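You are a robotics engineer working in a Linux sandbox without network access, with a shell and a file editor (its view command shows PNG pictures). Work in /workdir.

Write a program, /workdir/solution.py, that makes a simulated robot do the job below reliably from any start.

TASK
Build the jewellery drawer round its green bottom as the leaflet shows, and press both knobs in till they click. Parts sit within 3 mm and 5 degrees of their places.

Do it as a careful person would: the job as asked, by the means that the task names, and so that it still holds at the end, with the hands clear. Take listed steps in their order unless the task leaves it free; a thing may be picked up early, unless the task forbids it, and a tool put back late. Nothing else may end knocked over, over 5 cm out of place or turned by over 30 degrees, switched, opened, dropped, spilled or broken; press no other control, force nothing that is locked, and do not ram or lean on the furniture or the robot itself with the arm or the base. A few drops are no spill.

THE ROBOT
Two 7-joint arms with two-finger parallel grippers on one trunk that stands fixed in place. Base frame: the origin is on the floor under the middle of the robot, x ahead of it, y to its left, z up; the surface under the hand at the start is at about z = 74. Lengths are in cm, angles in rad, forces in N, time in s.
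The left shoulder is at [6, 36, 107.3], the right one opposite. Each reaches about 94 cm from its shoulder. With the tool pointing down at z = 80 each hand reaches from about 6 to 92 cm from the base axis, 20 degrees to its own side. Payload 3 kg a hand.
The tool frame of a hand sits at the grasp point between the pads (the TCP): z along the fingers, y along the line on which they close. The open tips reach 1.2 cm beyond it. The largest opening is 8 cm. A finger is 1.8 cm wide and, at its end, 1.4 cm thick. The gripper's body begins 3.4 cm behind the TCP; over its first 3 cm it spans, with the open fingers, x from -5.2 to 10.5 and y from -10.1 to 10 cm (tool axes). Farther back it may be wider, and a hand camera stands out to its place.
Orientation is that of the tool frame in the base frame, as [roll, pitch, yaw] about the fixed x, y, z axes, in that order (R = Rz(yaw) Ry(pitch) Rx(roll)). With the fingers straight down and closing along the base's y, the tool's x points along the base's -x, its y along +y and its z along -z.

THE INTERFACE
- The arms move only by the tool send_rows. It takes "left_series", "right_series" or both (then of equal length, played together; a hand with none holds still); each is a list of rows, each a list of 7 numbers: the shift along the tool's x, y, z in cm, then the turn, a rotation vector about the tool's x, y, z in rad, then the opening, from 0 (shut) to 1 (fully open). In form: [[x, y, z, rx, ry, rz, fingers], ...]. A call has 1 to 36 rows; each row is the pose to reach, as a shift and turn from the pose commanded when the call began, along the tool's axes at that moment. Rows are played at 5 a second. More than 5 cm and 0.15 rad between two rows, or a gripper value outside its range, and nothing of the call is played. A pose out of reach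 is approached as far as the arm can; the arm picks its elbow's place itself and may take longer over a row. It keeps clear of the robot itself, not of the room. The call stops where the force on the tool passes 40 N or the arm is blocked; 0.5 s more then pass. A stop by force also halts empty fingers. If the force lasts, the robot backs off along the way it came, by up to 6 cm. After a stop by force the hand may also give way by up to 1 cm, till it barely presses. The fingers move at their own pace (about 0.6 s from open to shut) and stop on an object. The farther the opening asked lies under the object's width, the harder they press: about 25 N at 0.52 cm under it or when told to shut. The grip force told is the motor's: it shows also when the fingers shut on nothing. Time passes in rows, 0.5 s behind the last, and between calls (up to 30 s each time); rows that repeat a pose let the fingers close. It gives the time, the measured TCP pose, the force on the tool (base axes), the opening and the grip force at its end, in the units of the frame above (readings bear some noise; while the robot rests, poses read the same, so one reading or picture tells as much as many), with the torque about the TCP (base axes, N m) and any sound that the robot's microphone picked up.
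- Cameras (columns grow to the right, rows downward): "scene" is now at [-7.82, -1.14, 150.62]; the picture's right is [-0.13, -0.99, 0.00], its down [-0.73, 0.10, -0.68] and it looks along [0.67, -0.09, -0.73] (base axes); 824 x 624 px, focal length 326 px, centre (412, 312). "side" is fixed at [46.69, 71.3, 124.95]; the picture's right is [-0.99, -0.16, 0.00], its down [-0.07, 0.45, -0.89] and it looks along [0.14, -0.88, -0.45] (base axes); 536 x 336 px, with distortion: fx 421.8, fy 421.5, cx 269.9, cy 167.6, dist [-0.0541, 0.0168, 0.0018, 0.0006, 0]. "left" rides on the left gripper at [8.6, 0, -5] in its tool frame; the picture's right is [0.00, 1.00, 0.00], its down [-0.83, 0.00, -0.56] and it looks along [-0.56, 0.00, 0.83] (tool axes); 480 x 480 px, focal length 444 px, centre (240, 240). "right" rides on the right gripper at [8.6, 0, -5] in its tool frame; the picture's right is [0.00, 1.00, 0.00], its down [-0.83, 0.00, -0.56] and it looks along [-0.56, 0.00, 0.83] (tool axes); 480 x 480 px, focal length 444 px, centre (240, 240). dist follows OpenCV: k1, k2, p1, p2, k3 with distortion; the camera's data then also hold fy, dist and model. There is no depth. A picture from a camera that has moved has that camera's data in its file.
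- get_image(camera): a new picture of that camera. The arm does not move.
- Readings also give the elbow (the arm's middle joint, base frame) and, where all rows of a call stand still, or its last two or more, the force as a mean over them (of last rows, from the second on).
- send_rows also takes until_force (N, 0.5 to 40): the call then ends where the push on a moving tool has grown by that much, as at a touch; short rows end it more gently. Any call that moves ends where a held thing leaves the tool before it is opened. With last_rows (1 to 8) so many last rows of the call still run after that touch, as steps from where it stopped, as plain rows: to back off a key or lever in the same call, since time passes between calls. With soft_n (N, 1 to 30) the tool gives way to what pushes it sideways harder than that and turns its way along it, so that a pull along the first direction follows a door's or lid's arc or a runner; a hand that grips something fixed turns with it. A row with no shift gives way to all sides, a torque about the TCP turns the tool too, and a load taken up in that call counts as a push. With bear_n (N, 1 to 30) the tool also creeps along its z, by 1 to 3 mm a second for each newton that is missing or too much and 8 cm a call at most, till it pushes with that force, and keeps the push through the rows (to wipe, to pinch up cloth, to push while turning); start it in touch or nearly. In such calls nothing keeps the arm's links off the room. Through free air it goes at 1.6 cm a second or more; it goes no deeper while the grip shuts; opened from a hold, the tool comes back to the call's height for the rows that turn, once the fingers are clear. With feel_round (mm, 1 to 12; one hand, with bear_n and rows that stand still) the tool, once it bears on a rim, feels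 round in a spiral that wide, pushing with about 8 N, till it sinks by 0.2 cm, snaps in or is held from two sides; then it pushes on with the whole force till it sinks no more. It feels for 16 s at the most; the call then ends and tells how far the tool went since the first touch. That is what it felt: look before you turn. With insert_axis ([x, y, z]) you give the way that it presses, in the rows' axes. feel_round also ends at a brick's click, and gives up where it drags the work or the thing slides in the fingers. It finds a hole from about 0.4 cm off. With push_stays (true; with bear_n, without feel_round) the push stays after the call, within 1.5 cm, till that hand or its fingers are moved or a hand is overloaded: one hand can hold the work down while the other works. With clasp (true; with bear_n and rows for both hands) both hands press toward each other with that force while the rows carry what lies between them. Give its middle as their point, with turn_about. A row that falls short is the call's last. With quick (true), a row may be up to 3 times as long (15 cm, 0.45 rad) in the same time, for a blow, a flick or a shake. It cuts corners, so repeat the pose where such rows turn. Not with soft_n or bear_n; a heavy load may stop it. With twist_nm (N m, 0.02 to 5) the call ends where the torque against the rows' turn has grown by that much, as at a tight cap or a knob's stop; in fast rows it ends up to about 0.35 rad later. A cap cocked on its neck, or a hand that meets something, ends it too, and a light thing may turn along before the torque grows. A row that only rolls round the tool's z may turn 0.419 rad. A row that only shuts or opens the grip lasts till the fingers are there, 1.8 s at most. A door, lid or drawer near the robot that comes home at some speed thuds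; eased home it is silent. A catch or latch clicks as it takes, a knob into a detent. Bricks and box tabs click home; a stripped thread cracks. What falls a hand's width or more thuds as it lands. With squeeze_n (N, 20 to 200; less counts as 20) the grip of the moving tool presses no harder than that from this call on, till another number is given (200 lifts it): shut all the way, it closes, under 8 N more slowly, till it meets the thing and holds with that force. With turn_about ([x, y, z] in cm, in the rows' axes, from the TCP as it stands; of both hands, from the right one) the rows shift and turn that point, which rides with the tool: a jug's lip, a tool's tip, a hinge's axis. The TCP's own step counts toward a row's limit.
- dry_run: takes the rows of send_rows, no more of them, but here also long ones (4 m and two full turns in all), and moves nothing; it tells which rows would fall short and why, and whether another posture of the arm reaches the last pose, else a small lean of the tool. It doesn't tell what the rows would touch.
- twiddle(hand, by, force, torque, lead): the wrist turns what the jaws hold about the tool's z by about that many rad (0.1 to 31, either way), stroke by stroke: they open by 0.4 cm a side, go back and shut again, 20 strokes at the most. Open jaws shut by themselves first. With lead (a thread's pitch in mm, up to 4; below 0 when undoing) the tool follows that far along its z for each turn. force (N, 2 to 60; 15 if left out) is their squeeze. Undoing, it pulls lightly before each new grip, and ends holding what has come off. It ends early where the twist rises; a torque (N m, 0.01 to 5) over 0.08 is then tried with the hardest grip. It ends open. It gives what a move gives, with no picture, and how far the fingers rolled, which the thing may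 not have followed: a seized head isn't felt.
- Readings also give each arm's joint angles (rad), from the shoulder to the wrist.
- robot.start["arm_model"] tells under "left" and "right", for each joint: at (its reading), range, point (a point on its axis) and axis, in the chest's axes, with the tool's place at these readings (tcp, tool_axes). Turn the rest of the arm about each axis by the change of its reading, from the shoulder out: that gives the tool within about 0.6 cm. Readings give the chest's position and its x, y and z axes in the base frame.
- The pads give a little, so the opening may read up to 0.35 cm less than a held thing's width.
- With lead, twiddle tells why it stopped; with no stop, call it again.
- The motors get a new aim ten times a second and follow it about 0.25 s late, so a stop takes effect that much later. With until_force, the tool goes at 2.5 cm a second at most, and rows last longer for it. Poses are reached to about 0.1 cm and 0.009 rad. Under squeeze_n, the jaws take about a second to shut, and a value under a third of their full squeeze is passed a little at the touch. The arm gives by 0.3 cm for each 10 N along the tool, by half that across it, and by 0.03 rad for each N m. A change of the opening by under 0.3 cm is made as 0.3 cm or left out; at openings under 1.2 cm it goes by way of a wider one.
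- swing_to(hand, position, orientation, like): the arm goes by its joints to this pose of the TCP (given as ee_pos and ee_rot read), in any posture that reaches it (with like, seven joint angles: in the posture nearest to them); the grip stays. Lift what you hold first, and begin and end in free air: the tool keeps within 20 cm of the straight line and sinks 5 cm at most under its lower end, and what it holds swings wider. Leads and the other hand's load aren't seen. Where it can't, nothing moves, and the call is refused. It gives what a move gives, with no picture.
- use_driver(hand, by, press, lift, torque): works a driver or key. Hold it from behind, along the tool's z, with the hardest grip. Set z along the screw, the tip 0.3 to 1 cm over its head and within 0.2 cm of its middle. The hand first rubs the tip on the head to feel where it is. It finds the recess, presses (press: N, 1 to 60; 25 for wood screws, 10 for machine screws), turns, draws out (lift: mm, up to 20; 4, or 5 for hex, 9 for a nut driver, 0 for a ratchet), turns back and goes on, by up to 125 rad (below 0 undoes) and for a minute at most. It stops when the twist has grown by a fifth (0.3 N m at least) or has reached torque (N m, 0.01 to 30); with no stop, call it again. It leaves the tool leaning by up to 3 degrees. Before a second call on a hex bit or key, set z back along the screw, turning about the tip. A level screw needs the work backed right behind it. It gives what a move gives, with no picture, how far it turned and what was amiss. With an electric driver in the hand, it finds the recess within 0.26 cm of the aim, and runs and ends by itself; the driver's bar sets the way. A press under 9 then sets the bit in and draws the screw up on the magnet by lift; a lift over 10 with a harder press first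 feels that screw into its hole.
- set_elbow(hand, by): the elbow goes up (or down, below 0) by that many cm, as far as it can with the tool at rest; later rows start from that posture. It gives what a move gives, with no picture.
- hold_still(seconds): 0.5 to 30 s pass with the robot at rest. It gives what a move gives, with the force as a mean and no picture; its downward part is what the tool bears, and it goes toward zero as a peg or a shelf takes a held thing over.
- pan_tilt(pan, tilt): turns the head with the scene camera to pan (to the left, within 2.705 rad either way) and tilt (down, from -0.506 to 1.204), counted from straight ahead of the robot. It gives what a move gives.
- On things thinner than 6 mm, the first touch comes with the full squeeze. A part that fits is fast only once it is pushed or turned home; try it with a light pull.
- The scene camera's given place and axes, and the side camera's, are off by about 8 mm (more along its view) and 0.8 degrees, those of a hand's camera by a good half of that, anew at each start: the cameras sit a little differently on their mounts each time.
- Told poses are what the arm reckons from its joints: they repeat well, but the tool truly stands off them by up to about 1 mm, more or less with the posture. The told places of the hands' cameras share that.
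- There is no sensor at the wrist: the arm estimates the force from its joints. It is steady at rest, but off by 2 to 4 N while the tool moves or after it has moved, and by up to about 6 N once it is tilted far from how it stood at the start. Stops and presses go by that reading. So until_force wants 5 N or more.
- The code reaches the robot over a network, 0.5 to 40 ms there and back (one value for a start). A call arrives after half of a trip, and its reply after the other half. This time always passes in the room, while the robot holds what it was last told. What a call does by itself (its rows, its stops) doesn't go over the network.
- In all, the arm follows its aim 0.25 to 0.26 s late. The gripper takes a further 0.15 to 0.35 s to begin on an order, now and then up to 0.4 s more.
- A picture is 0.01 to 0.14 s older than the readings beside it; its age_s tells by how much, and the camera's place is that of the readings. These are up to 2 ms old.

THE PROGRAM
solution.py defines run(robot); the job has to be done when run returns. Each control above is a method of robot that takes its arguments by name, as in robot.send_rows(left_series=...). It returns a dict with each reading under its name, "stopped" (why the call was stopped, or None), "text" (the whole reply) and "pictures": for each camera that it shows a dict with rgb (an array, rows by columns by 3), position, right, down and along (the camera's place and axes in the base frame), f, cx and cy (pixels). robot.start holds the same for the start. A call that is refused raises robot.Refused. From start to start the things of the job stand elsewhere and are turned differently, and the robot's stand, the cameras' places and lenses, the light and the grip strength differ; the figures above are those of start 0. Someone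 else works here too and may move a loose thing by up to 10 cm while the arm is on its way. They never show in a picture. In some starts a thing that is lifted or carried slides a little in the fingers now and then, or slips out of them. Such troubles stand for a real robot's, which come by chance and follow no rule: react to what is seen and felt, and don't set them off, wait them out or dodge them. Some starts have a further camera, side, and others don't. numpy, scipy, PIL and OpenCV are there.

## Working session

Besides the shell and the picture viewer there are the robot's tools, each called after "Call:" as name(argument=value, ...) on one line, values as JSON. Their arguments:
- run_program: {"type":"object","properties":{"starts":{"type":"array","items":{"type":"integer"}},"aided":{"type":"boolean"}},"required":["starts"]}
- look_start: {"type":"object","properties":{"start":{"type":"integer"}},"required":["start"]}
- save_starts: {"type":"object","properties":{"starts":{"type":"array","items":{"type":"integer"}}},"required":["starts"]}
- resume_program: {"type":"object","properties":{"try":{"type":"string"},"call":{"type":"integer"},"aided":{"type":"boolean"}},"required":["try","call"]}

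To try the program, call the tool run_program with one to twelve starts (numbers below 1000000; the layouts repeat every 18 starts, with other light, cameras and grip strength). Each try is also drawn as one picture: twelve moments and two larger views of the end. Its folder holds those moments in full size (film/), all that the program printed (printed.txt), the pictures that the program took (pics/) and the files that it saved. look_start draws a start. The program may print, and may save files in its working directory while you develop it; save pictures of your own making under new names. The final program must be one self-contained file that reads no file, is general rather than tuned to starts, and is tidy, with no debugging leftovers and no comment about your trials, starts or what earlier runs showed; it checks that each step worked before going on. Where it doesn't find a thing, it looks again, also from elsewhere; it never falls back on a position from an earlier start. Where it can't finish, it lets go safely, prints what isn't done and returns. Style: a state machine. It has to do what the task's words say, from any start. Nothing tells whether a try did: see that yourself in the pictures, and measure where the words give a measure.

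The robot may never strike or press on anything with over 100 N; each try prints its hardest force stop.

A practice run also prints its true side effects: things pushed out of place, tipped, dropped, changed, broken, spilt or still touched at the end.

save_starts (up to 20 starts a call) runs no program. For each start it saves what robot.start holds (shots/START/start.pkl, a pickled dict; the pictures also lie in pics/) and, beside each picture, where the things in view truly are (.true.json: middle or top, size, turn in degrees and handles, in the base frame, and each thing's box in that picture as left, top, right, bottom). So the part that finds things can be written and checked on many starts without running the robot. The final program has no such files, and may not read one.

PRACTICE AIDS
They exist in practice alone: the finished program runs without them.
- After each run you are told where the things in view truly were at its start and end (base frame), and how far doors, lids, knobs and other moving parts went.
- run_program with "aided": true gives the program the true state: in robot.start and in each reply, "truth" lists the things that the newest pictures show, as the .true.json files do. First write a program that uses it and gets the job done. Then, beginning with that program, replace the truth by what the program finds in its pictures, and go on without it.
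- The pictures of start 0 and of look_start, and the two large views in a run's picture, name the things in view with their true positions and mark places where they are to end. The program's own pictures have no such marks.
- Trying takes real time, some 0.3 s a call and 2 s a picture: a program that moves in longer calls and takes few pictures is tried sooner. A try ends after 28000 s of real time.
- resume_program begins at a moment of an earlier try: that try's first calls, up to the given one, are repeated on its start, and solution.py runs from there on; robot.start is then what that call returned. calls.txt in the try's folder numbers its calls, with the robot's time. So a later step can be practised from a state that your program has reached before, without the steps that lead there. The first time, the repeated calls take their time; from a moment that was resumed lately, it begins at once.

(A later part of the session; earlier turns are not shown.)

```bash
cd /workdir && cat dev/p2_vision.py
```

```text
# ----------------------------------------------------------------------------------------- vision

COLOURS = {  # ranges of redness, blueness and brightness
    "mat": ((-0.06, 0.06), (-0.03, 0.04), (-0.8, 0.5)),
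    "green": ((-0.2, 0.05), (-0.22, -0.11), (-0.8, 0.05)),
    "wood": ((0.2, 0.43), (-0.27, -0.08), (0.54, 1.2)),
    "tan": ((0.35, 0.44), (-0.3, -0.23), (0.25, 0.55)),
    "brown": ((0.48, 0.62), (-0.25, -0.12), (-0.35, 0.2)),
    "orange": ((0.56, 0.71), (-0.44, -0.3), (-0.05, 0.42)),
    "red": ((0.6, 1.3), (0.0, 0.18), (-0.7, 0.35)),
    "white": ((0.18, 0.36), (-0.1, 0.04), (0.0, 1.1)),
    "black": ((0.1, 0.5), (-0.18, 0.15), (-3.0, -0.75)),
}


def sample(image, pixels):
    """The image's values at an array of pixel positions."""
    flat = np.asarray(pixels, np.float32).reshape(-1, 2)
    padded = np.vstack([flat, np.zeros((-len(flat) % 1024, 2), np.float32)]).reshape(-1, 1024, 2)
    values = cv2.remap(image, padded, None, cv2.INTER_LINEAR, borderMode=cv2.BORDER_REPLICATE)
    return values.reshape(-1, *image.shape[2:])[:len(flat)].reshape(*pixels.shape[:-1], *image.shape[2:])


class View:
    """A picture of a hand camera, with the place that it was taken from."""

    def __init__(self, picture, arm):
        self.arm, self.tool, self.told = arm, arm.pose, told_pose(picture)
        self.rgb = np.ascontiguousarray(picture["rgb"], np.uint8)
        self.focal = picture["f"]
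        self.centre = np.array([picture["cx"], picture["cy"]]) - 0.5
        self.fingers = Thing("fingers", arm.pose, Shape(make_fingers(arm.gap)))
        self.load = self.fingers

    @property
    def camera(self):
        return self.told @ self.arm.correction

    def smooth(self):
        return cv2.GaussianBlur(self.rgb.astype(np.float32), (0, 0), 0.7)

    def project(self, points):
        """Pixel positions and depths of points."""
        local = carry(inverse(self.camera), points)
        depth = np.maximum(local[..., 2], 1e-3)
        return self.centre + self.focal * local[..., :2] / depth[..., None], depth

    def shows(self, pixels, margin=3):
        return ((pixels > margin) & (pixels < np.array(self.rgb.shape[1::-1]) - 1 - margin)).all(-1)

    def clear(self):
        """Mask of the pixels that the fingers leave free."""
        mask = np.ones(self.rgb.shape[:2], np.uint8)
        for solid in self.fingers.shape.solids:
            pixels = self.project(carry(self.tool, solid.corners))[0]
            cv2.fillConvexPoly(mask, cv2.convexHull(pixels.astype(np.int32)), 0)
        return cv2.erode(mask, np.ones((25, 25), np.uint8))

    def hues(self):
        """Redness, blueness and brightness of each pixel, as logarithms relative to the mat."""
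        colours = np.log(self.smooth + 4)
        red, green, blue = colours.transpose(2, 0, 1)
        mat = (green - red > 0.14) & (blue - red > 0.14) & (green - blue < 0.12) & (self.clear > 0)
        if mat.sum() > 8000:
            self.arm.mat = np.median(colours[mat], axis=0)
        colours = colours - self.arm.mat.astype(np.float32)
        return colours @ np.array([[1, -1, 0], [0, -1, 1], [1 / 3] * 3], np.float32).T

    def likeness(self, colour):
        """How well each pixel fits a colour, from 0 to 1."""
        low, high = np.array(COLOURS[colour], np.float32).T
        beyond = np.maximum(np.maximum(low - self.hues, self.hues - high), 0) / np.float32([0.05, 0.03, 0.08])
        burnt_out = (self.smooth[..., 1] > 238) & (high[2] > 1)
        return np.maximum(np.exp(-0.5 * (beyond * beyond).sum(-1)), burnt_out)

    def outline(self, things, scene):
        """The edge points of things that show here, their tangents, and which lie on a silhouette."""
        eye = self.camera[:3, 3]
        found = []
        for thing in things:
            edges = thing.shape.edges @ thing.pose[:3, :3].T
            point, tangent, first, second, bevel1, bevel2 = edges.transpose(1, 0, 2)
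            point = point + thing.pose[:3, 3]
            sight = unit(eye - point)
            front1, front2 = (first * sight).sum(1), (second * sight).sum(1)
            rim = (front1 > 0) != (front2 > 0)
            crease = (front1 > 0) & (front2 > 0) & ((first * second).sum(1) < 0.8)
            share = np.where(rim, (front1 > 0) == (front1 + front2 > 0), 0.5)[:, None]
            inset = point - share * bevel1 - (1 - share) * bevel2
            keep = (rim | crease) & self.shows(self.project(point)[0]) & (abs((tangent * sight).sum(1)) < 0.97)
            found.append(np.hstack([point, inset, tangent, rim[:, None]])[keep])
        found = np.vstack(found)
        for other in {*things, *scene, self.fingers, self.load}:
            back = inverse(other.pose)
            found = found[~other.shape.hides(carry(back, found[:, :3]), carry(back, eye))]
        return found[:, 3:6], found[:, 6:9], found[:, 9] > 0

    def profiles(self, points, tangents, radius):
        """Edge strength across the edge points, from -radius to radius pixels; the points' motion.

        The motion is the vector whose product with a point's shift gives its shift in the profile.
        """
        pixels, depth = self.project(points)
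        along = unit(self.project(points + 0.01 * tangents)[0] - pixels)
        across = along[:, ::-1] * [1, -1]
        offsets = np.arange(-radius - 1, radius + 2)
        grid = (pixels[:, None, None] + across[:, None, None] * offsets[:, None, None]
                + along[:, None, None] * np.array([-2.0, 0.0, 2.0])[:, None])
        colours = sample(self.smooth, grid).mean(2)
        slope = norm(colours[:, 2:] - colours[:, :-2])
        contrast = slope / (20 + norm(colours[:, 1:-1]))
        local = np.c_[across, -(across * (pixels - self.centre)).sum(1) / self.focal]
        return slope, contrast, (local * (self.focal / depth)[:, None]) @ self.camera[:3, :3].T


def freedom(shifts, turns, axes=np.eye(4)):
    """The spread of a pose as six twists: two loose shifts and a loose turn, then the tight ones.

    shifts and turns are standard deviations along and about the x, y and z of the given axes.
    """
    twists = np.kron(np.eye(2), axes[:3, :3]) * np.r_[shifts, turns]
    by_shift, by_turn = np.argsort(shifts)[::-1], 3 + np.argsort(turns)[::-1]
    return twists[:, [*by_shift[:2], by_turn[0], by_shift[2], *by_turn[1:]]]


def resting(place, yaw, height=0.06):
    """The freedom of a thing that stands on a level surface."""
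    return freedom((place, place, min(height, 0.9 * place)), (1e-5, 1e-5, yaw))


class Fit:
    """Moves a rigid group of things till its edges lie on those in the views."""

    CONTRAST = 0.05

    def __init__(self, things, views, spread, scene=()):
        self.things, self.views, self.spread, self.scene = things, views, spread, scene
        self.start = [thing.pose for thing in things]
        self.centre = np.mean([thing.middle for thing in things], axis=0)
        self.amounts = np.zeros(6)
        self.support = self.count = self.matched = 0
        self.certainty = np.eye(6)
        self.set(self.amounts)
        if self.count >= 12:
            self.set(self.search())
            for width in (2.5, 1.6, 1.2, 1.0):
                self.set(self.refine(width), trace=False)

    def set(self, amounts, trace=True):
        before = self.things[0].pose
        self.amounts = amounts
        for thing, start in zip(self.things, self.start):
            thing.pose = nudged(start, self.spread @ amounts, self.centre)
        if trace:
            self.traces = [(view, *view.outline(self.things, self.scene)) for view in self.views]
            self.traces = [trace for trace in self.traces if len(trace[1])]
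            self.count = sum(len(trace[1]) for trace in self.traces)
        else:
            step = self.things[0].pose @ inverse(before)
            self.traces = [(view, carry(step, points), tangents @ step[:3, :3].T, rim)
                           for view, points, tangents, rim in self.traces]

    def gradient(self, points, motion):
        centre = self.centre + (self.spread @ self.amounts)[:3]
        return np.c_[motion, np.cross(points - centre, motion)] @ self.spread

    def search(self):
        """Tries a grid over the three loose freedoms."""
        thin = max(1, self.count // 500)
        traces = [(view, points[::thin], tangents[::thin]) for view, points, tangents, _ in self.traces]
        slopes = np.vstack([self.gradient(points, view.profiles(points, tangents, 1)[2])[:, :3]
                            for view, points, tangents in traces])
        ranges = 2.5 * np.percentile(abs(slopes), 95, axis=0)
        steps = np.clip(np.ceil(ranges / 1.5), 1, 9).astype(int)
        radius = int(min(ranges.sum() + 4, 120))
        contrast = np.vstack([view.profiles(points, tangents, radius)[1] for view, points, tangents in traces])
        peaks = np.where(contrast >= ndimage.maximum_filter1d(contrast, 3),
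                         contrast / (contrast + 2 * self.CONTRAST), 0)
        blur = max(1.2, 0.5 * (ranges / steps).max())
        reach = np.arange(-int(2.5 * blur), int(2.5 * blur) + 1)
        merit = np.max([np.roll(peaks, k, 1) * np.exp(-0.5 * (k / blur) ** 2) for k in reach], axis=0)
        grid = np.array(list(itertools.product(*[np.linspace(-2.5, 2.5, 2 * n + 1) for n in steps])))
        columns = np.clip(np.rint(grid @ slopes.T).astype(int) + radius, 0, 2 * radius)
        scores = merit[np.arange(len(merit)), columns].mean(1) - 0.002 * (grid ** 2).sum(1)
        return np.r_[grid[scores.argmax()], 0, 0, 0]

    def refine(self, width):
        """One robust least-squares step on the edges that lie within some widths."""
        normal, target = np.eye(6), -self.amounts
        hits = []
        for view, points, tangents, _ in self.traces:
            slope, contrast, motion = view.profiles(points, tangents, 10)
            blur = np.maximum(norm(motion) / 30, 1.0)
            scale = np.minimum(width * blur, 4.0)
            peak = (slope[:, 1:-1] >= slope[:, :-2]) & (slope[:, 1:-1] > slope[:, 2:])
            nearness = np.exp(-0.5 * (np.arange(-9, 10) / scale[:, None]) ** 2)
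            best = 1 + (peak * np.sqrt(contrast[:, 1:-1]) * nearness).argmax(1)
            rows = np.arange(len(best))
            before, top, after = (slope[rows, best + k] for k in (-1, 0, 1))
            offset = best - 10 + np.clip(0.5 * (after - before) / np.maximum(2 * top - before - after, 1e-6), -1, 1)
            strength = contrast[rows, best] ** 2 / (contrast[rows, best] ** 2 + self.CONTRAST ** 2)
            hit = strength * np.exp(-0.5 * (offset / scale) ** 2)
            weight = hit / (6 * (0.4 ** 2 + (0.012 * norm(motion)) ** 2))
            gradient = self.gradient(points, motion)
            normal = normal + gradient.T @ (gradient * weight[:, None])
            target = target + gradient.T @ (offset * weight)
            hits.append(hit)
        if not hits:
            return self.amounts
        self.hits = hits
        self.matched = np.concatenate(hits).sum()
        self.support = self.matched / self.count
        self.certainty = normal
        return self.amounts + np.linalg.solve(normal, target)

    def undo(self):
        for thing, start in zip(self.things, self.start):
            thing.pose = start


def calibrate(arm, views):
    """Finds how the camera truly sits on the hand, from features that the views share."""
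    sift, matcher = cv2.SIFT_create(nfeatures=900, contrastThreshold=0.015), cv2.BFMatcher()
    features = []
    for view in views:
        spots, marks = sift.detectAndCompute(cv2.cvtColor(view.rgb, cv2.COLOR_RGB2GRAY), view.clear)
        pixels = np.array([spot.pt for spot in spots]).reshape(-1, 2) - 0.25
        features.append((np.c_[(pixels - view.centre) / view.focal, np.ones(len(spots))], marks))
    pairs = []
    for i, j in itertools.combinations(range(len(views)), 2):
        if min(len(features[i][0]), len(features[j][0])) > 2:
            pairs += [(i, j, *features[i][0][best.queryIdx], *features[j][0][best.trainIdx])
                      for best, next_best in matcher.knnMatch(features[i][1], features[j][1], k=2)
                      if best.distance < 0.72 * next_best.distance]
    if len(pairs) < 60:
        raise Trouble(f"the {arm.name} camera shows too little to be calibrated")
    pairs = np.array(pairs)
    first, second = pairs[:, :2].astype(int).T
    told = np.array([view.told for view in views])

    def misses(values, scale):
        cameras = told @ pose_of(values[:3], values[3:] / 50)
        ray1 = np.einsum("nij,nj->ni", cameras[first, :3, :3], pairs[:, 2:5])
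        ray2 = np.einsum("nij,nj->ni", cameras[second, :3, :3], pairs[:, 5:8])
        base = unit(cameras[first, :3, 3] - cameras[second, :3, 3])
        plane1, plane2 = np.cross(base, ray1), np.cross(base, ray2)
        miss = views[0].focal * (plane1 * ray2).sum(1) / np.hypot(norm(plane1), norm(plane2))
        return np.r_[miss / np.hypot(miss, scale), 0.3 * values]

    values = np.zeros(6)
    for scale in (10, 4, 1.5, 0.8):
        values = least_squares(misses, values, args=(scale,)).x
    arm.correction = pose_of(values[:3], values[3:] / 50)


class Finder:
    """Looks for things in a set of views, by their colour seen from above and then by their edges."""

    CORNER, CELL, CELLS = np.array([22.0, -62.0]), 0.25, (360, 496)

    def __init__(self, views, mat=None):
        self.views, self.layers, self.likenesses = views, {}, {}
        self.mat = self.find_mat() if mat is None else mat

    def layer(self, colour, height):
        """A map of how much a level plane shows a colour, averaged over the views."""
        height = round(height * 3) / 3
        if (colour, height) not in self.layers:
            cells = np.indices(self.CELLS).transpose(1, 2, 0) * self.CELL + self.CORNER
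            points = np.dstack([cells, np.full(self.CELLS, height)]).astype(np.float32)
            if colour not in self.likenesses:
                self.likenesses = {colour: [np.dstack([view.likeness(colour) * view.clear, view.clear])
                                            for view in self.views]}
            total = np.zeros((*self.CELLS, 2), np.float32)
            for view, likeness in zip(self.views, self.likenesses[colour]):
                pixels = view.project(points)[0].astype(np.float32)
                steepness = unit(view.camera[:3, 3] - points)[..., 2:]
                total += cv2.remap(likeness, pixels, None, cv2.INTER_LINEAR) * steepness ** 4
            self.layers[colour, height] = total[..., 0] / np.maximum(total[..., 1], 0.05)
        return self.layers[colour, height]

    def find_mat(self):
        """The outline of the work mat, as a flat solid."""
        labels, count = ndimage.label(ndimage.binary_opening(self.layer("mat", TABLE) > 0.6, iterations=3))
        if not count:
            raise Trouble("the work mat is not in sight")
        cells = np.argwhere(labels == 1 + np.bincount(labels.ravel())[1:].argmax())
        outline = cv2.boxPoints(cv2.minAreaRect(np.float32(cells * self.CELL + self.CORNER)))
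        return loft((outline, 0), (outline, 2 * TABLE))

    def guesses(self, shape, stance, scene, count):
        """The best poses by colour alone, with their scores; the stance tells the way up and the height."""
        tops, rings, centre = top_view(shape, stance)
        level = np.median(tops[:, 2])
        pitch = 1 if np.ptp(tops[:, :2], axis=0).min() < 3 else 2
        seeds = cv2.blur(self.layer(shape.colour, level), (3, 3)) > 0.25
        cells = np.argwhere(seeds[::pitch, ::pitch]) * pitch
        places = np.c_[cells * self.CELL + self.CORNER, np.full(len(cells), level - 0.15)]
        free = self.mat.distance(places) < (3.5 if shape.size.max() < 30 else -10)
        for thing in scene:
            free &= thing.distance(places) > 0
        cells, places = cells[free], places[free]
        yaws = np.arange(0, 2 * np.pi, np.clip(0.3 / norm(tops[:, :2]).max(), 0.025, 0.3))
        scores = np.zeros((len(yaws), len(cells)), np.float32)
        for points, weight in ((tops, 1 / len(tops)), (rings, -1 / len(rings))):
            for x, y, z in points:
                layer = np.pad(self.layer(shape.colour, z), 100)
                offsets = complex(x, y) * np.exp(1j * yaws) / self.CELL + (100 + 100j)
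                flat = np.rint(offsets.real).astype(int) * layer.shape[1] + np.rint(offsets.imag).astype(int)
                scores += weight * layer.ravel()[flat[:, None] + cells @ [layer.shape[1], 1]]
        best, guesses = scores.max(0), []
        while len(guesses) < count and best.max(initial=0) > 0.15:
            k = best.argmax()
            pose = shift(*places[k, :2]) @ spin(Z, yaws[scores[:, k].argmax()]) @ shift(*-centre) @ stance
            guesses.append((best[k], pose))
            best[shape.distance(carry(inverse(pose), places)) < 0.6] = 0
        return guesses

    def find(self, kinds, stance, scene):
        """The best match for any of the kinds, which share one outline, and how sure it is."""
        best, merit = None, 0
        for score, pose in self.guesses(SHAPES[kinds[0]], stance, scene, 3):
            if score > merit:
                under = [*carry(pose, SHAPES[kinds[0]].middle)[:2], TABLE + 0.25]
                if any(other.kind == "bottom" and other.distance(under) < 0 for other in scene):
                    pose = shift(z=0.5) @ pose
                thing, support = best_turn(kinds, pose, self.views, scene)
                if score * support > merit and all(thing.overlap(other) < 0.3 for other in scene):
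                    best, merit = thing, score * support
        return best, merit


def top_view(shape, stance):
    """Points on a shape's coloured top and in a ring round it, about their centre; that centre."""
    solids = [solid.moved(stance) for solid in shape.painted]
    corners = np.vstack([solid.corners[:, :2] for solid in solids])
    low, high = corners.min(0), corners.max(0)
    grid = np.mgrid[low[0] - 1:high[0] + 1:0.11, low[1] - 1:high[1] + 1:0.11].reshape(2, -1).T
    spans = [solid.span(np.c_[grid, np.zeros(len(grid))], Z) for solid in solids]
    heights = np.max([np.where(leave > enter, leave, 0) for enter, leave in spans], axis=0)
    tops = np.c_[grid, heights][heights > 0]
    gaps, nearest = cKDTree(tops[:, :2]).query(grid, distance_upper_bound=0.7)
    around = (gaps > 0.3) & (gaps < 0.7)
    centre, chooser, chosen = (low + high) / 2, np.random.default_rng(0), []
    rings = np.c_[grid[around], tops[nearest[around], 2]]
    for points in (tops, rings[shape.distance(carry(inverse(stance), rings)) > 0]):
        points = points - [*centre, 0]
        odds = 0.1 + (norm(points[:, :2]) / norm(points[:, :2]).max()) ** 8
        chosen.append(chooser.choice(points, 70, p=odds / odds.sum()))
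    return *chosen, centre


def best_turn(kinds, pose, views, scene):
    """Fits the kinds at the turns that look alike; gives the best thing and its edges' support."""
    turns = {"face": 2, "end": 2, "left side": 2, "right side": 2, "pull": 9, "knob": 9}.get(kinds[0], 1)
    fits = []
    for kind, k in itertools.product(kinds, range(turns)):
        shape = SHAPES[kind]
        thing = Thing(kind, nudged(pose, np.r_[0, 0, 0, 2 * np.pi * k / turns * Z], carry(pose, shape.middle)))
        spread = resting(0.2, min(0.5 / shape.size.max(), 0.2), 0.1)
        length = thing.pose[:3, shape.size.argmax()] * [1, 1, 0]
        if norm(length) > 0.5:
            spread[:3, :2] = np.c_[unit(length) * max(0.2, shape.size.max() / 40), np.cross(Z, unit(length)) * 0.2]
        fits.append(Fit([thing], views, spread, scene))
    best = max(fits, key=lambda fit: fit.support)
    return best.things[0], best.support
```

```bash
cd /workdir && cat dev/p3_arm.py dev/p4_plan.py
```

```text
# ------------------------------------------------------------------------------------------- arms

class Arm:
    """One arm with its gripper and its camera."""

    FLANGE, WRIST_OFFSET, SPAN = 20.68, 8.8, 71.9
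    ROLL_RANGE = 2.65

    def __init__(self, robot, name):
        self.robot, self.name = robot, name
        self.side = 1 if name == "left" else -1
        self.clicks = 0
        self.shoulder = np.array([6.0, 36.0 * self.side, 107.3])
        self.read(robot.start)
        self.aim = self.pose
        self.opening = min(self.gap, 8.0)
        self.mount = inverse(self.pose) @ told_pose(robot.start["pictures"][name])
        self.correction = np.eye(4)
        self.mat = np.log([87, 116, 117])
        self.rest = shift(52, 50 * self.side, 106) @ DOWN

    def read(self, reply):
        self.reply = reply
        self.pose = pose_of(reply[self.name + "_ee_pos"], Rotation.from_euler(
            "xyz", reply[self.name + "_ee_rot"]).as_rotvec())
        self.gap = reply[self.name + "_finger_gap"]
        self.clicks += bool(re.search("heard:.*(snap|click)", reply["text"]))
        self.force = np.array(reply[self.name + "_ft_force"])
        self.joints = np.array(reply[self.name + "_joint angles"])

    def look(self):
        picture = self.robot.get_image(camera=self.name)["pictures"][self.name]
        return View(picture, self)

    def aiming(self, target, distance, yaw=0.0, slant=0.0):
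        """The tool pose at which the camera looks at a point, slanting ahead from straight down."""
        camera = (pose_of(target) @ spin(Z, yaw) @ spin(Y, np.pi - slant) @ spin(Z, np.pi / 2)
                  @ shift(z=-distance))
        return camera @ inverse(self.mount)

    def bearings(self, pose):
        """The tool's turn about the vertical, unwound to suit the wrist; its lean; the wrist's roll."""
        rotation = Rotation.from_matrix((pose @ DOWN)[:3, :3])
        _, _, z, w = rotation.as_quat()
        wrist = carry(pose, [0, 0, -self.FLANGE]) - self.shoulder
        middle = np.arctan2(wrist[1], wrist[0]) - self.side * np.pi / 4
        roll = wrap(2 * np.arctan2(z, w) - middle)
        lean = (Rotation.from_rotvec(-(middle + roll) * Z) * rotation).as_rotvec()
        return middle + roll, lean, roll

    def slack(self, pose):
        """How far within the arm's reach a pose lies; below zero it is out of reach."""
        wrist = carry(inverse(pose), self.shoulder) + [0, 0, self.FLANGE]
        stretch = np.hypot(norm(wrist[:2]) - self.WRIST_OFFSET, wrist[2])
        roll = self.bearings(pose)[2]
        return min(self.SPAN - 1.2 - stretch, stretch - 26, 20 * (self.ROLL_RANGE - abs(roll)))

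    def between(self, start, goal, stride=4.0, turn=0.12):
        """Evenly spaced poses after start up to goal."""
        (yaw0, lean0, _), (yaw1, lean1, _) = self.bearings(start), self.bearings(goal)
        if apart(start, goal)[1] < 0.3:
            yaw1 = yaw0 + wrap(yaw1 - yaw0)
        way = goal[:3, 3] - start[:3, 3]
        angle = np.hypot(yaw1 - yaw0, norm(lean1 - lean0))
        count = int(np.ceil(max(norm(way) / stride, angle / turn, 1) - 1e-6))
        return [pose_of(start[:3, 3] + t * way, (yaw0 + t * (yaw1 - yaw0)) * Z)
                @ pose_of(turn=lean0 + t * (lean1 - lean0)) @ DOWN
                for t in np.arange(1, count + 1) / count]

    def play(self, poses, **options):
        """Runs through the poses; tells whether the arm got to the last without a stop."""
        for first in range(0, len(poses), 36):
            chunk = poses[first:first + 36]
            steps = [inverse(self.aim) @ pose for pose in chunk]
            rows = [[*step[:3, 3], *turn, self.opening / 8] for step, turn in zip(steps, unwound(steps))]
            self.read(self.robot.send_rows(**{self.name + "_series": np.array(rows).tolist()}, **options))
            self.aim = chunk[-1]
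            if self.reply["stopped"] or "out of reach" in self.reply["text"]:
                self.aim = self.pose
                return False
        return True

    def move(self, *goals, stride=4.0, dwell=1, **options):
        poses, start = [], self.aim
        for goal in goals:
            poses += self.between(start, goal, stride, min(0.12, 0.05 * stride + 0.01))
            start = goal
        return self.play(poses + [start] * dwell, **options)

    def go(self, *goals, **options):
        """A move through free air, which must not be cut short."""
        if not self.move(*goals, **options):
            raise Trouble(f"the {self.name} arm was stopped: {self.reply['stopped'] or 'out of reach'}")

    def feel(self, goal, force=7, stride=0.2):
        """A slow move that ends at a touch; tells whether there was one."""
        return not self.move(goal, stride=stride, until_force=force)

    def trim(self):
        """Lets the next move make up for half of the present error, other than in height."""
        error = self.pose @ inverse(self.aim)
        step = np.r_[(self.pose[:3, 3] - self.aim[:3, 3]) * [1, 1, 0], turn_of(error)]
        self.aim = nudged(self.aim, 0.55 * step, self.aim[:3, 3])

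    def settle(self, goal, points, within=0.045):
        """Goes to a pose and corrects till the points (tool frame) are level with their places."""
        self.go(goal, stride=0.6)
        for _ in range(4):
            if norm((carry(self.pose, points) - carry(goal, points))[:, :2]).max() < within:
                break
            self.trim()
            self.go(goal)

    def grip(self, opening, **options):
        self.opening = float(np.clip(opening, 0, 8))
        self.play([self.aim] * 6, **options)


def unwound(steps):
    """Rotation vectors of a series of poses, kept continuous past half a turn."""
    turns, last = [], np.zeros(3)
    for step in steps:
        turn = turn_of(step)
        last = min(turn, turn - 2 * np.pi * unit(turn), key=lambda option: norm(option - last))
        turns.append(last)
    return turns


def told_pose(picture):
    axes = np.array([picture["right"], picture["down"], picture["along"]]).T
    return pose_of(picture["position"], Rotation.from_matrix(axes).as_rotvec())

# ------------------------------------------------------------------------------------ the leaflet

@dataclass
class Step:
    """One part's place in the drawer: u runs along the face, v from front to back.

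    mates name the parts that guide it, each with a point (u, v) and the ways in which it guides.
    entry is the height over its seat at which the part first meets another, release the height at
    which the fingers have to let go, dodge a shift that keeps it off a wall on the way in.
    """
    name: str
    kind: str
    place: tuple
    mates: list
    entry: float
    release: float = 0.0
    dodge: tuple = (0, 0)
    hold: int = 0
    press: float = 0.0
    proud: float = 0.0


def leaflet_steps():
    sides = (("left", -1), ("right", 1))

    def walls(u, v, left, right, front, back):
        return ([(name, u, v + d, "u") for name in (left, right) for d in (-2, 2)]
                + [(name, u + d, v, "v") for name in (front, back) for d in (-2, 2)])

    steps = [Step("face", "face", (0, -6.7, 0), [("bottom", u, -6, "uv") for u in (-9, 9)], 1.0, dodge=(0, -0.25))]
    for (name, s), guide in zip(sides, ("face", "left side")):
        mates = [("face", 9.8 * s, -6.3, "uv"), (guide, 9.8 * s, 6.4, "u"), ("bottom", 9.8 * s, 6.4, "u")]
        steps.append(Step(f"{name} side", f"{name} side", (9.8 * s, 0.7, 0), mates, 5.0, dodge=(0, 0.12)))
    steps += [Step("end", "end", (0, 6.4, 0), [(f"{n} side", 9.6 * s, 6.4, "uv") for n, s in sides], 5.0),
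              Step("long divider", "long divider", (0, 0, 0.5),
                   [(f"{n} side", 9.5 * s, 0, "uv") for n, s in sides], 4.5)]
    for name, s in sides:
        mates = [("face", 3.2 * s, -6, "uv"), ("end", 3.2 * s, 6, "uv"), ("long divider", 3.2 * s, 0, "u")]
        steps.append(Step(f"{name} divider", "short divider", (3.2 * s, 0, 0.5), mates, 4.5))
    for name, v, front, back, release, dodge, hold in (
            ("back roll", -1.25, "long divider", "long divider", 1.35, (0.2, 0), 0),
            ("middle roll", -3.1, "back roll", "face", 1.55, (0.2, 0), 0),
            ("front roll", -4.95, "face", "face", 2.45, (0.2, 0.2), 1)):
        mates = walls(-6.4, v, "left side", "left divider", front, back)
        steps.append(Step(name, "roll", (-6.4, v, 0.5), mates, 4.5, release, dodge, hold))
    steps.append(Step("pillow", "pillow", (6.4, -3.1, 0.5),
                      walls(6.4, -3.1, "right divider", "right side", "face", "long divider"), 4.5, 0.9, (-0.2, 0.2)))
    for name, s, wall in (("front", -1, "face"), ("back", 1, "end")):
        mates = walls(0, 3.1 * s, "left divider", "right divider", wall, "long divider")
        steps.append(Step(f"{name} cover", "cover", (0, 3.1 * s, 2.4), mates, 2.6, 0.38, (0, -0.2 * s)))
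    for name, s in (("front", -1), ("back", 1)):
        mates = [(f"{name} cover", u, 3.1 * s, "uv") for u in (-2, 2)]
        steps.append(Step(f"{name} knob", "knob", (0, 3.1 * s, 2.8), mates, 0.6, proud=0.2))
    for name, s in sides:
        mates = [("face", 5.8 * s + d, -7.3, "uv") for d in (-2, 2)]
        steps.append(Step(f"{name} pull", "pull", (5.8 * s, -8.0, 0.8), mates, 4.2, 1.2, (0, -0.1), press=20))
    return steps


STEPS = leaflet_steps()
PLACES = {"bottom": np.eye(4), **{step.name: shift(*step.place) for step in STEPS}}

STANDING, RACKED = shift(z=TABLE), shift(z=TABLE + 0.3)
LYING = shift(z=TABLE + 0.65) @ spin(Y, np.pi / 2 + 0.025) @ shift(z=-1.425)
KIT = [  # what looks alike, how many there are, how it rests
    (["leaflet"], 1, STANDING), (["bottom"], 1, STANDING), (["face"], 1, STANDING), (["end"], 1, RACKED),
    (["left side", "right side"], 2, RACKED), (["long divider"], 1, RACKED), (["short divider"], 2, RACKED),
    (["pillow"], 1, STANDING), (["roll"], 3, STANDING), (["cover"], 2, STANDING), (["stand"], 1, STANDING),
    (["pull"], 2, STANDING), (["knob"], 2, LYING)]
RACKS = [(["end"], 1.5), (["long divider"], 1.1), (["left side", "right side", "short divider"], 1.2)]
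LIKE_TURNED = {"long divider": 2, "short divider": 2, "roll": 2, "pillow": 2, "cover": 2, "knob": 8}

LEANS = (0, -0.15, 0.15, -0.3, 0.3, -0.45, 0.45, 0.6)
ALONG_X, ALONG_Y = np.pi / 2, 0.0
HOLDS = {  # where the fingertips go, the way they close, the width between them
    "face": [((0, 0, 3.2), ALONG_Y, 1.6)],
    "left side": [((0, -2.0, 3.2), ALONG_X, 1.0)],
    "right side": [((0, -2.0, 3.2), ALONG_X, 1.0)],
    "end": [((0, 0, 3.2), ALONG_Y, 1.0)],
    "long divider": [((0, 0, 1.15), ALONG_Y, 0.6)],
    "short divider": [((0, 1.6, 1.15), ALONG_X, 0.6)],
    "roll": [((0, 0, 1.35), ALONG_Y, 1.8), ((0, 0, 2.2), ALONG_X, 5.7)],
    "pillow": [((0, 0, 2.3), ALONG_X, 2.6), ((0, 0, 2.0), ALONG_Y, 4.9)],
    "cover": [((0, 0, 0.5), ALONG_X, 6.6), ((0, 0, 0.3), ALONG_Y, 5.5)],
    "knob": [((0, 0, 0.95), ALONG_Y, 1.3)],
    "pull": [((0, 0, 3.15), ALONG_Y, 2.0), ((0, -0.5, 2.8), ALONG_X, 1.6)],
}


# --------------------------------------------------------------------------------------- planning

@dataclass(eq=False)
class Grip:
    """The tool's pose in a thing's frame."""
    tool: np.ndarray
    width: float
    cost: float = 0.0
    opening: float = 8.0
    exact: bool = True


@dataclass
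class Seat:
    """Where a carried thing goes: a pose beside the anchors, which are looked at again on the way."""
    locate: callable
    anchors: list = field(default_factory=list)
    entry: float = 0.5
    release: float = 0.0
    dodge: tuple = (0, 0, 0)
    step: Step = None
    rests: np.ndarray = field(default_factory=lambda: np.eye(4))


@dataclass
class Move:
    thing: Thing
    arm: Arm
    grip: Grip
    seat: Seat


def upright(thing):
    return thing.pose[2, 2] > 0.95


def upright_grips(thing, holds=None, leans=LEANS):
    """Grips from above, straight or leaning about the line on which the fingers close."""
    options = HOLDS[thing.kind]
    turns = np.arange(8) * np.pi / 4 if thing.kind == "knob" else (0, np.pi)
    for index, turn, lean in itertools.product(holds or range(len(options)), turns, leans):
        tips, across, width = options[index]
        tool = (pose_of(tips + 0.6 * abs(np.sin(lean)) * Z) @ spin(Z, across + turn) @ spin(Y, lean)
                @ DOWN @ shift(z=-1.2))
        tail_hidden = thing.kind.endswith("side") and tool[1, 0] > 0
        yield Grip(tool, width, 4 * abs(lean) + index + 1.5 * tail_hidden)


def lying_grips(leans):
    """Grips across the head of a lying knob; a lean above zero lifts the camera's side."""
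    for lean in leans:
        turn = 0.0 if lean >= 0 else np.pi
        tool = spin(Z, turn) @ spin(Y, lean) @ DOWN
        tips = carry(tool, [(x, 0, z) for x in (-1, 1) for x, z in ((0.65 * x, 1.15), (0.9 * x, 0.85))])
        tool = shift(-0.825 - tips[:, 0].min(), 0, TABLE + 0.13 - tips[:, 2].min()) @ tool
        yield Grip(inverse(LYING) @ tool, 1.3, 4 * abs(lean) * (len(leans) > 2))


def rough_grips(thing):
    """All grips that will do for laying a thing aside, also such as meet it a little askew."""
    if upright(thing):
        grips = list(upright_grips(thing, leans=LEANS + (-0.6, 0.72, -0.72)))
    else:
        grips = list(lying_grips((0, -1e-3, 0.3, -0.3, 0.6)))
        grips += [Grip(shift(z=-0.56) @ grip.tool @ spin(Z, np.pi / 2), 1.87, 1.0) for grip in grips[:2]]
    small = thing.shape.size.max() < 10
    for grip, turn, tip in itertools.product(grips, (0, -0.25, 0.25, -0.5, 0.5) if small else (0,), (0, -0.1, 0.1)):
        tool = thing.pose @ grip.tool
        tool = nudged(tool, np.r_[0, 0, abs(tip) * (grip.width / 2 + 1.8), turn * Z + tip * tool[:3, 0]],
                      carry(tool, [0, 0, 1.2]))
        yield Grip(inverse(thing.pose) @ tool, grip.width, grip.cost + 16 * abs(turn) + 30 * abs(tip),
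                   exact=not (turn or tip))


def free_opening(thing, grip, scene):
    """The best opening with which the hand gets to a grip and up again, or None."""
    tool = thing.pose @ grip.tool
    way = [tool, tool @ shift(z=-2), tool @ shift(z=-4.5), tool @ shift(z=-9), shift(z=2.5) @ tool]
    for margin in (0.7, 0.45, 0.27) if grip.exact else (1.2, 0.7):
        opening = min(grip.width + 2 * margin, 8)
        if (all(hand_room(pose, opening, scene) >= 0 for pose in way)
                and hand_room(tool, opening - 0.3, [thing]) >= 0):
            return opening
    return None


def plan_move(thing, grips, seats, arms, scene):
    """The best way to take a thing to one of the seats, or None; the first arm is preferred."""
    scene = [other for other in scene if other is not thing]
    places = [(seat, shift(z=seat.release) @ seat.locate()) for seat in seats]
    options = []
    for arm, grip in itertools.product(arms, list(grips)):
        pick = thing.pose @ grip.tool
        first = min(arm.slack(pick), arm.slack(pick @ shift(z=-9)))
        for seat, place in places if first > 0 else ():
            second = arm.slack(place @ grip.tool)
            if second > 0:
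                swing = abs(arm.bearings(pick)[0] - arm.bearings(place @ grip.tool)[0])
                strain = 0.15 * max(3 - first, 0) + 0.2 * max(4 - second, 0)
                options.append((grip.cost + strain + 0.1 * swing + 0.2 * (arm is not arms[0]), arm, grip, seat, place))
    openings = {}
    for _, arm, grip, seat, place in sorted(options, key=lambda option: option[0]):
        if grip not in openings:
            openings[grip] = free_opening(thing, grip, scene)
        if openings[grip] and all(hand_room(shift(z=up) @ place @ grip.tool, grip.width, scene) >= -0.12
                                  for up in (0, 2)):
            return Move(thing, arm, replace(grip, opening=openings[grip]), seat)
    return None


def guided_pose(step, built):
    """The pose at which a part best meets its mates as they now stand."""
    frame = built["bottom"].pose
    rows, offsets = list(0.01 * np.eye(3)), [0.0] * 3
    for name, u, v, ways in step.mates:
        moved = carry(inverse(frame) @ drawer_frame(name, built[name], frame), [u, v, 0]) - [u, v, 0]
        for axis, row in enumerate(([1, 0, -v], [0, 1, u])):
            if "uv"[axis] in ways:
                rows.append(row)
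                offsets.append(moved[axis])
    du, dv, turn = np.linalg.lstsq(np.array(rows), np.array(offsets), rcond=None)[0]
    return level(frame) @ shift(du, dv) @ spin(Z, turn) @ PLACES[step.name]


def level(pose):
    return pose_of(pose[:3, 3], yaw_of(pose) * Z)


def drawer_frame(name, thing, near):
    """The drawer's frame as one built-in part has it, of the like ones the nearest to a given frame."""
    count = LIKE_TURNED.get(thing.kind, 1)
    turn = yaw_of(near) - yaw_of(thing.pose)
    turn = turn if thing.kind == "knob" else np.rint(turn * count / (2 * np.pi)) * 2 * np.pi / count
    return level(thing.pose @ spin(Z, turn)) @ inverse(PLACES[name])


DRAWER = Shape([box(10.3, (-6, 8), (0, 5)), box(11.3, (-7.5, -5.9), (0, 5)), box(6.6, (-9, -7), (0, 5))])
DRAWER_POINTS = wire(DRAWER.solids, 0.7)


def swept(start, goal):
    """Points along the rim of the bottom on its way from one pose to another."""
    turn, way = wrap(yaw_of(goal) - yaw_of(start)), goal[:3, 3] - start[:3, 3]
    skin = SHAPES["bottom"].skin
    return np.vstack([carry(nudged(start, t * np.r_[way, turn * Z], start[:3, 3]), skin[::2])
                      for t in np.linspace(0, 1, 3 + int(norm(way) / 3 + abs(turn) * 5))])


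def in_the_way(things, start, site):
    """The things that lie on the bottom, on its way to a site or where the drawer will stand."""
    way, drawer = swept(start, site), Thing("drawer", site, DRAWER)
    return [thing for thing in things if room(way, [thing]) < 0.3 * (apart(start, site)[0] > 0.01)
            or (thing.kind != "face" and room(carry(thing.pose, thing.shape.skin), [drawer]) < 0.8)
            or room(carry(thing.pose, thing.shape.skin), [Thing("bottom", shift(z=0.4) @ start)]) < 0]


def plan_site(bottom, loose, fixed, arms):
    """Where to build: near the bottom, in reach of both hands, with room for them all round."""
    leaflet = next(thing for thing in fixed if thing.kind == "leaflet")
    start = bottom.pose
    askew = wrap(-np.pi / 2 - yaw_of(start))
    turns = {0.0, askew, *np.linspace(0, askew, 1 + int(abs(askew) / 0.2))}
    options = []
    for dx, dy, turn in itertools.product(np.arange(-14, 7), np.arange(-12, 16), turns):
        site = nudged(start, np.r_[dx, dy, 0, turn * Z], start[:3, 3])
        cost = (np.hypot(dx, dy) + 8 * abs(turn)) * 0.3 + 1.5 * bool(dx or dy or turn)
        cost += 12 * max(abs(askew - turn) - 0.3, 0)
        for arm in arms:
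            far = norm(carry(site, [(u, v, 0) for u in (-8, 8) for v in (-3, 2)])[:, :2] - arm.shoulder[:2]).max()
            cost += 0.4 * max(far - 76, 0) + 0.8 * max(far - 80, 0)
        options.append((cost, site))
    best, least = None, np.inf
    for cost, site in sorted(options, key=lambda option: option[0]):
        if cost > least:
            break
        hands = [site @ shift(0, 6.4, 4.4) @ DOWN] + [site @ shift(u, -1, 4.4) @ spin(Z, ALONG_X) @ DOWN for u in (-9.8, 9.8)]
        if (room(carry(site, DRAWER_POINTS), fixed) > 1.2 and min(hand_room(hand, 2, [leaflet]) for hand in hands) > 1.2
                and room(swept(start, site), fixed) > -0.01):
            cost += sum(6 if thing.kind == "face" else 2.5 for thing in in_the_way(loose, start, site))
            if cost < least:
                best, least = site, cost
    if best is None:
        raise Trouble("there is no room to build the drawer")
    return best


def plan_route(arm, goal, scene, load=None):
    """Waypoints to a goal: up, over everything and down. load are points in the tool frame."""
    start = arm.aim
    hang = max(1.5, *(-carry(pose, load)[:, 2].min() + pose[2, 3] for pose in (start, goal))) if load is not None else 3.0
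    best, most = None, -np.inf
    for extra, back in ((0, 0), (0, 6), (5, 0), (5, 12), (14, 8), (24, 0)):
        height = TABLE + 6.8 + hang + extra
        ends = [shift(z=max(height - pose[2, 3], 0)) @ pose for pose in (start, goal)]
        route = [ends[0], *[shift(x=-back) @ end for end in ends if back], ends[1], goal]
        poses = [pose for a, b in zip(route[:-2], route[1:-1]) for pose in arm.between(a, b, 3, 0.2)]
        spare = min(min(hand_room(pose, arm.opening, scene), arm.slack(pose) + 1.8,
                        4 if load is None else room(carry(pose, load), scene)) for pose in poses)
        if spare > most:
            best, most = route, spare
        if spare > 0.8:
            break
    if most < -0.3:
        raise Trouble(f"the {arm.name} hand finds no free way")
    return best


def vantages(arm, target, distance, scene, count):
    """Poses from which the hand's camera sees a point steeply from above, well apart from each other."""
    heading = arm.bearings(arm.aim)[0]
    options = []
    for turn, slant in itertools.product(np.arange(-5, 6) * np.pi / 6, (0.05, 0.2, 0.35, 0.5, 0.65, 0.8)):
        pose = arm.aiming(target, distance, heading + turn, slant)
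        if arm.slack(pose) > 1:
            options.append((slant + 0.2 * abs(arm.bearings(pose)[0] - heading), pose))
    chosen = []
    for _, pose in sorted(options, key=lambda option: option[0]):
        eyes = [(other @ arm.mount)[:3, 3] for other in chosen]
        if (len(chosen) < count and all(abs((pose @ arm.mount)[:2, 3] - eye[:2]).min() > 0.2 * distance for eye in eyes)
                and hand_room(pose, 8, scene) > 1.5):
            chosen.append(pose)
    return chosen
```

```bash
cd /workdir && sed -n 1,260p dev/p5_job.py
```

```text
# ---------------------------------------------------------------------------------------- the job

class Job:
    """The state machine. Each state is a method that returns the next state."""

    TRIES = 7

    def __init__(self, robot):
        self.arms = [Arm(robot, "left"), Arm(robot, "right")]
        self.fixed, self.loose, self.built = [], [], {}
        self.mat = self.site = self.move = self.missing = None
        self.held = self.held_bias = None
        self.clicked = set()
        self.troubles = collections.Counter()
        self.given_up = set()

    @property
    def scene(self):
        return [*self.fixed, *self.loose, *self.built.values()]

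    @property
    def step(self):
        """The first step of the leaflet that is still to be done."""
        return next((step for step in STEPS if step.name not in self.built and step.name not in self.given_up), None)

    def others(self, thing):
        return [other for other in self.scene if other is not thing]

    def run(self):
        state = self.survey
        while state:
            try:
                state = state()
            except Trouble as trouble:
                state = self.recover(state, trouble)

    # -- getting about

    def use(self, arm):
        """Makes an arm the working one, with the other out of the way."""
        if arm is not self.arms[0]:
            self.park()
            self.arms.reverse()
        return arm

    def park(self):
        self.travel(self.arms[0].rest)

    def travel(self, goal, **options):
        arm, load, scene = self.arms[0], None, self.scene
        if self.held is not None:
            load, scene = carry(self.held, self.move.thing.shape.skin), self.others(self.move.thing)
        route = plan_route(arm, goal, scene, load)
        if apart(arm.aim, route[0])[0] > 0.1:
            arm.go(route[0], stride=1.5, dwell=0)
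        low = apart(route[-2], goal)[0] > 0.1
        arm.go(*route[1:-1], stride=3.0 if load is not None else 4.0, dwell=0 if low else 2, **options)
        if low:
            arm.go(goal, stride=1.2, dwell=2)

    def views_of(self, target, distance, count):
        """Pictures of a point from some sides, by the working arm if it gets there."""
        for arm in list(self.arms):
            poses = vantages(arm, target, distance, self.scene, count)
            if poses:
                self.use(arm).opening = 8.0
                views = []
                for pose in poses:
                    self.travel(pose)
                    views.append(arm.look())
                return views
        raise Trouble("no camera gets a view of the place")

    def overview(self):
        """Pictures of the whole table by both hands, from above everything that stands on it."""
        views = []
        for arm in self.arms:
            arm.opening = 8.0
            arm.go(shift(z=max(105 - arm.pose[2, 3], 0)) @ arm.aim, arm.rest)
        for arm in self.arms:
            for x, y, distance, yaw, slant in (
                    (45, 33, 39.5, 0, 0), (62, 33, 39.5, 0, 0.1), (82, 33, 42, 0, 0.42), (80, 10, 42.5, 0, 0.46),
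                    (62, 10, 40, 0, 0.15), (45, 10, 39.5, 0, 0), (56, 8, 41, -1.3, 0.2), (64, 5, 44, -2.4, 0.5),
                    (72, 15, 44, -0.6, 0.55), (66, 28, 42, 1.0, 0.3)):
                arm.go(arm.aiming((x, y * arm.side, TABLE), distance, yaw * arm.side, slant), dwell=2)
                views.append(arm.look())
            arm.go(arm.rest)
        return views

    # -- states: finding things

    def survey(self):
        views = self.overview()
        for arm in self.arms:
            own = [view for view in views if view.arm is arm]
            arm.mount = mean_pose([inverse(view.tool) @ view.told for view in own])
            calibrate(arm, own)
        self.take_stock(Finder(views))
        return self.make_room

    def take_stock(self, finder):
        found, racks = [], []
        for kinds, count, stance in KIT:
            left = list(kinds)
            for _ in range(count):
                thing, merit = finder.find(left, stance, found + racks)
                if merit < 0.2:
                    raise Trouble(f"a {left[0]} is not in sight")
                found.append(thing)
                if len(left) > 1:
                    left.remove(thing.kind)
            for members, height in RACKS:
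                if kinds[0] == members[-1]:
                    racks.append(rack_under([thing for thing in found if thing.kind in members], height))
        self.mat = finder.mat
        self.fixed = racks + [thing for thing in found if thing.kind in ("leaflet", "stand")]
        self.loose = [thing for thing in found if thing.kind in HOLDS]
        bottom = next(thing for thing in found if thing.kind == "bottom")
        if bottom.pose[0, 1] < 0:
            bottom.pose = bottom.pose @ spin(Z, np.pi)
        self.built = {"bottom": bottom}

    def search(self):
        """Looks for the missing thing round its last place, then all over the table."""
        thing = self.missing
        for wide in (False, True):
            views = self.overview() if wide else self.views_of([*thing.middle[:2], TABLE], 36, 3)
            finder = Finder(views, self.mat)
            matches = [finder.find([thing.kind], stance, self.others(thing)) for stance in stances(thing.kind)]
            match, merit = max(matches, key=lambda pair: pair[1])
            if merit > 0.28:
                if thing.kind == "bottom" and match.pose[0, 1] < 0:
                    match.pose = match.pose @ spin(Z, np.pi)
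                thing.pose, self.missing = match.pose, None
                print(f"found the {thing.kind} again")
                return self.plan if "face" in self.built else self.make_room
        raise Trouble(f"the {thing.kind} is not in sight")

    def track(self, thing, views, place, support=0.5):
        """Measures a resting thing anew; if it is not there, it is missing."""
        fit = Fit([thing], views, resting(place, min(2.5 * place / thing.shape.size.max(), 0.15), 0.08), self.scene)
        if fit.support < support or not has_colour(thing, views, self.scene):
            fit.undo()
            self.missing = thing
            raise Trouble(f"the {thing.kind} is not where it was")

    # -- states: the bottom

    def make_room(self):
        bottom = self.built["bottom"]
        self.site = plan_site(bottom, [thing for thing in self.loose if not racked(thing)], self.fixed, self.arms)
        for thing in in_the_way([thing for thing in self.loose if not racked(thing)], bottom.pose, self.site):
            self.move = self.plan_aside(thing, lambda moved: True)
            return self.pick
        return self.slide_bottom

    def slide_bottom(self):
        """Slides the bottom to the site under the fingertips: by its ends to turn it, else by its middle."""
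        bottom = self.built["bottom"]
        spread = 0.3
        for _ in range(10):
            self.track(bottom, self.views_of(bottom.middle, 30, 1), spread)
            distance, turn = apart(bottom.pose, self.site)[0], wrap(yaw_of(self.site) - yaw_of(bottom.pose))
            if distance < 0.7 and abs(turn) < 0.05:
                break
            spots = [(u, 0, 0.5) for u in ((-7, 7) if abs(turn) > 0.05 else (0,))]
            spot = max(spots, key=lambda p: abs((carry(self.site, p) - carry(bottom.pose, p)) @ bottom.pose[:3, 1]))
            start, way = carry(bottom.pose, spot), (carry(self.site, spot) - carry(bottom.pose, spot)) * [1, 1, 0]
            way *= min(1, (4 if spot[0] else 10) / norm(way))
            turn = way @ bottom.pose[:3, 1] / spot[0] / 2.2 if spot[0] else 0.0
            arm, tool = self.plan_touch(start, 3.0, way)
            self.use(arm).opening = 3.0
            self.travel(shift(z=1.2) @ tool)
            if not arm.feel(shift(z=-0.6) @ tool, 6):
                raise Trouble("the fingers did not meet the bottom")
            arm.move(shift(z=-0.35) @ arm.aim, stride=0.2)
            arm.move(nudged(arm.aim, np.r_[way, turn * Z], arm.aim[:3, 3]), stride=0.4)
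            arm.go(shift(z=1.5) @ arm.aim, stride=0.4)
            bottom.pose = nudged(bottom.pose, np.r_[way, turn * Z], start)
            spread = 0.7
        self.site = bottom.pose
        self.inspect()
        return self.plan

    def plan_touch(self, point, opening, way=(0, 0, 0), but=None):
        """An arm and a tool pose that put the fingertips on a point and take them some way on."""
        options = []
        for arm, turn, lean in itertools.product(self.arms, np.arange(-6, 6) * np.pi / 6, (0, -0.2, -0.4)):
            yaw = yaw_of(self.built["bottom"].pose) + turn
            tool = pose_of(point + 0.65 * abs(lean) * Z) @ spin(Z, yaw) @ spin(Y, lean) @ DOWN @ shift(z=-1.2)
            if min(arm.slack(tool), arm.slack(pose_of(way) @ tool)) > 0.5:
                swing = abs(arm.bearings(tool)[0] - arm.bearings(arm.aim)[0])
                options.append((0.2 * swing + 8 * abs(lean) + (arm is not self.arms[0]), arm, tool))
        scene = self.others(but)
        for _, arm, tool in sorted(options, key=lambda option: option[0]):
            if all(hand_room(pose_of(np.multiply(way, t) + 0.2 * Z) @ tool, opening, scene) >= 0 for t in (0, 0.5, 1)):
                return arm, tool
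        raise Trouble("the fingertips cannot get at the place")

    # -- states: one part after another

    def seats(self, step):
        count = LIKE_TURNED.get(step.kind, 1)
        dodge = self.built["bottom"].pose[:3, :2] @ step.dodge
        return [Seat(lambda turn=turn: guided_pose(step, self.built) @ spin(Z, turn), list(self.built.values()),
                     step.entry, step.release, dodge, step) for turn in np.arange(count) * 2 * np.pi / count]

    def stand_seats(self, lean):
        """The holes of the stand, for a knob that comes leaning toward the upright hand."""
        stand = next(thing for thing in self.fixed if thing.kind == "stand")
        seats = []
        for x, turn in itertools.product((-2.5, 2.5), np.arange(12) * np.pi / 6):
            hole = shift(x, 0, 0.55) @ spin(Z, turn)
            askew = shift(z=0.45) @ spin(Y, lean) @ shift(z=-0.45)
            if room(carry(stand.pose @ hole, [[0, 0, 1.4]]), self.loose) > 1:
                seats.append(Seat(lambda pose=hole @ askew: stand.pose @ pose, [stand], 0.7, 0.28, rests=inverse(askew)))
        return seats

    def plan_onward(self, thing, step):
        """The move that takes a thing into the drawer, or a lying knob into the stand, or None."""
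        scene = self.others(thing)
        if upright(thing):
            return plan_move(thing, upright_grips(thing, [step.hold]), self.seats(step), self.arms, scene)
        for leans, askew in (((0.85, 0.75), 0.1), ((-0.5,), 0.12), ((0.65, -0.4), 0.22)):
            move = plan_move(thing, lying_grips(leans), self.stand_seats(askew), self.arms, scene)
            if move:
                return move
        return None

    def plan_aside(self, thing, suits):
        """The move that lays a thing on a free spot that suits."""
        scene = self.others(thing)
        grips = (grip for grip in sorted(rough_grips(thing), key=lambda grip: grip.cost)
                 if max(arm.slack(thing.pose @ grip.tool) for arm in self.arms) > 0 and free_opening(thing, grip, scene))
        grips = list(itertools.islice(grips, 8))
        if not grips:
            raise Trouble(f"the fingers cannot get at the {thing.kind}")
        drawer = [Thing("drawer", pose, DRAWER) for pose in (self.site, self.built["bottom"].pose)]
        flat = shift(z=TABLE - carry(thing.pose, thing.shape.corners)[:, 2].min()) @ thing.pose
        spots = np.mgrid[36:84:2.0, -48:48:2.0, TABLE:TABLE + 1].reshape(3, -1).T
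        spots = spots[(self.mat.distance(spots) < -3.5) & np.all([other.distance(spots + 0.3 * Z) > 3 for other in scene + drawer], axis=0)]
        elbow_room = np.array([min(7, room(spot[None] + 0.3 * Z, scene + drawer)) for spot in spots])
        nearest = np.min([norm(spots[:, :2] - arm.shoulder[:2]) for arm in self.arms], axis=0)
        order = 0.15 * norm(spots - thing.middle) - elbow_room + 0.5 * np.maximum(nearest - 64, 0)
        for spot, turn in itertools.product(spots[order.argsort()[:120:3]], np.array([0, 1, -1, 2, -2, 3, -3, 4]) * np.pi / 4):
            pose = nudged(flat, np.r_[(spot - thing.middle) * [1, 1, 0], turn * Z], thing.middle)
            skin = carry(pose, thing.shape.skin)
            if room(skin, scene + drawer) > 1.5 and self.mat.distance(skin).max() < -1:
                before, thing.pose = thing.pose, pose
                good = suits(thing)
                thing.pose = before
                move = good and plan_move(thing, grips, [Seat(lambda pose=pose: pose)], self.arms, scene)
                if move:
                    return move
        raise Trouble(f"there is no free spot for the {thing.kind}")

    def plan(self):
        step = self.step
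        if step is None:
            return self.finish
```

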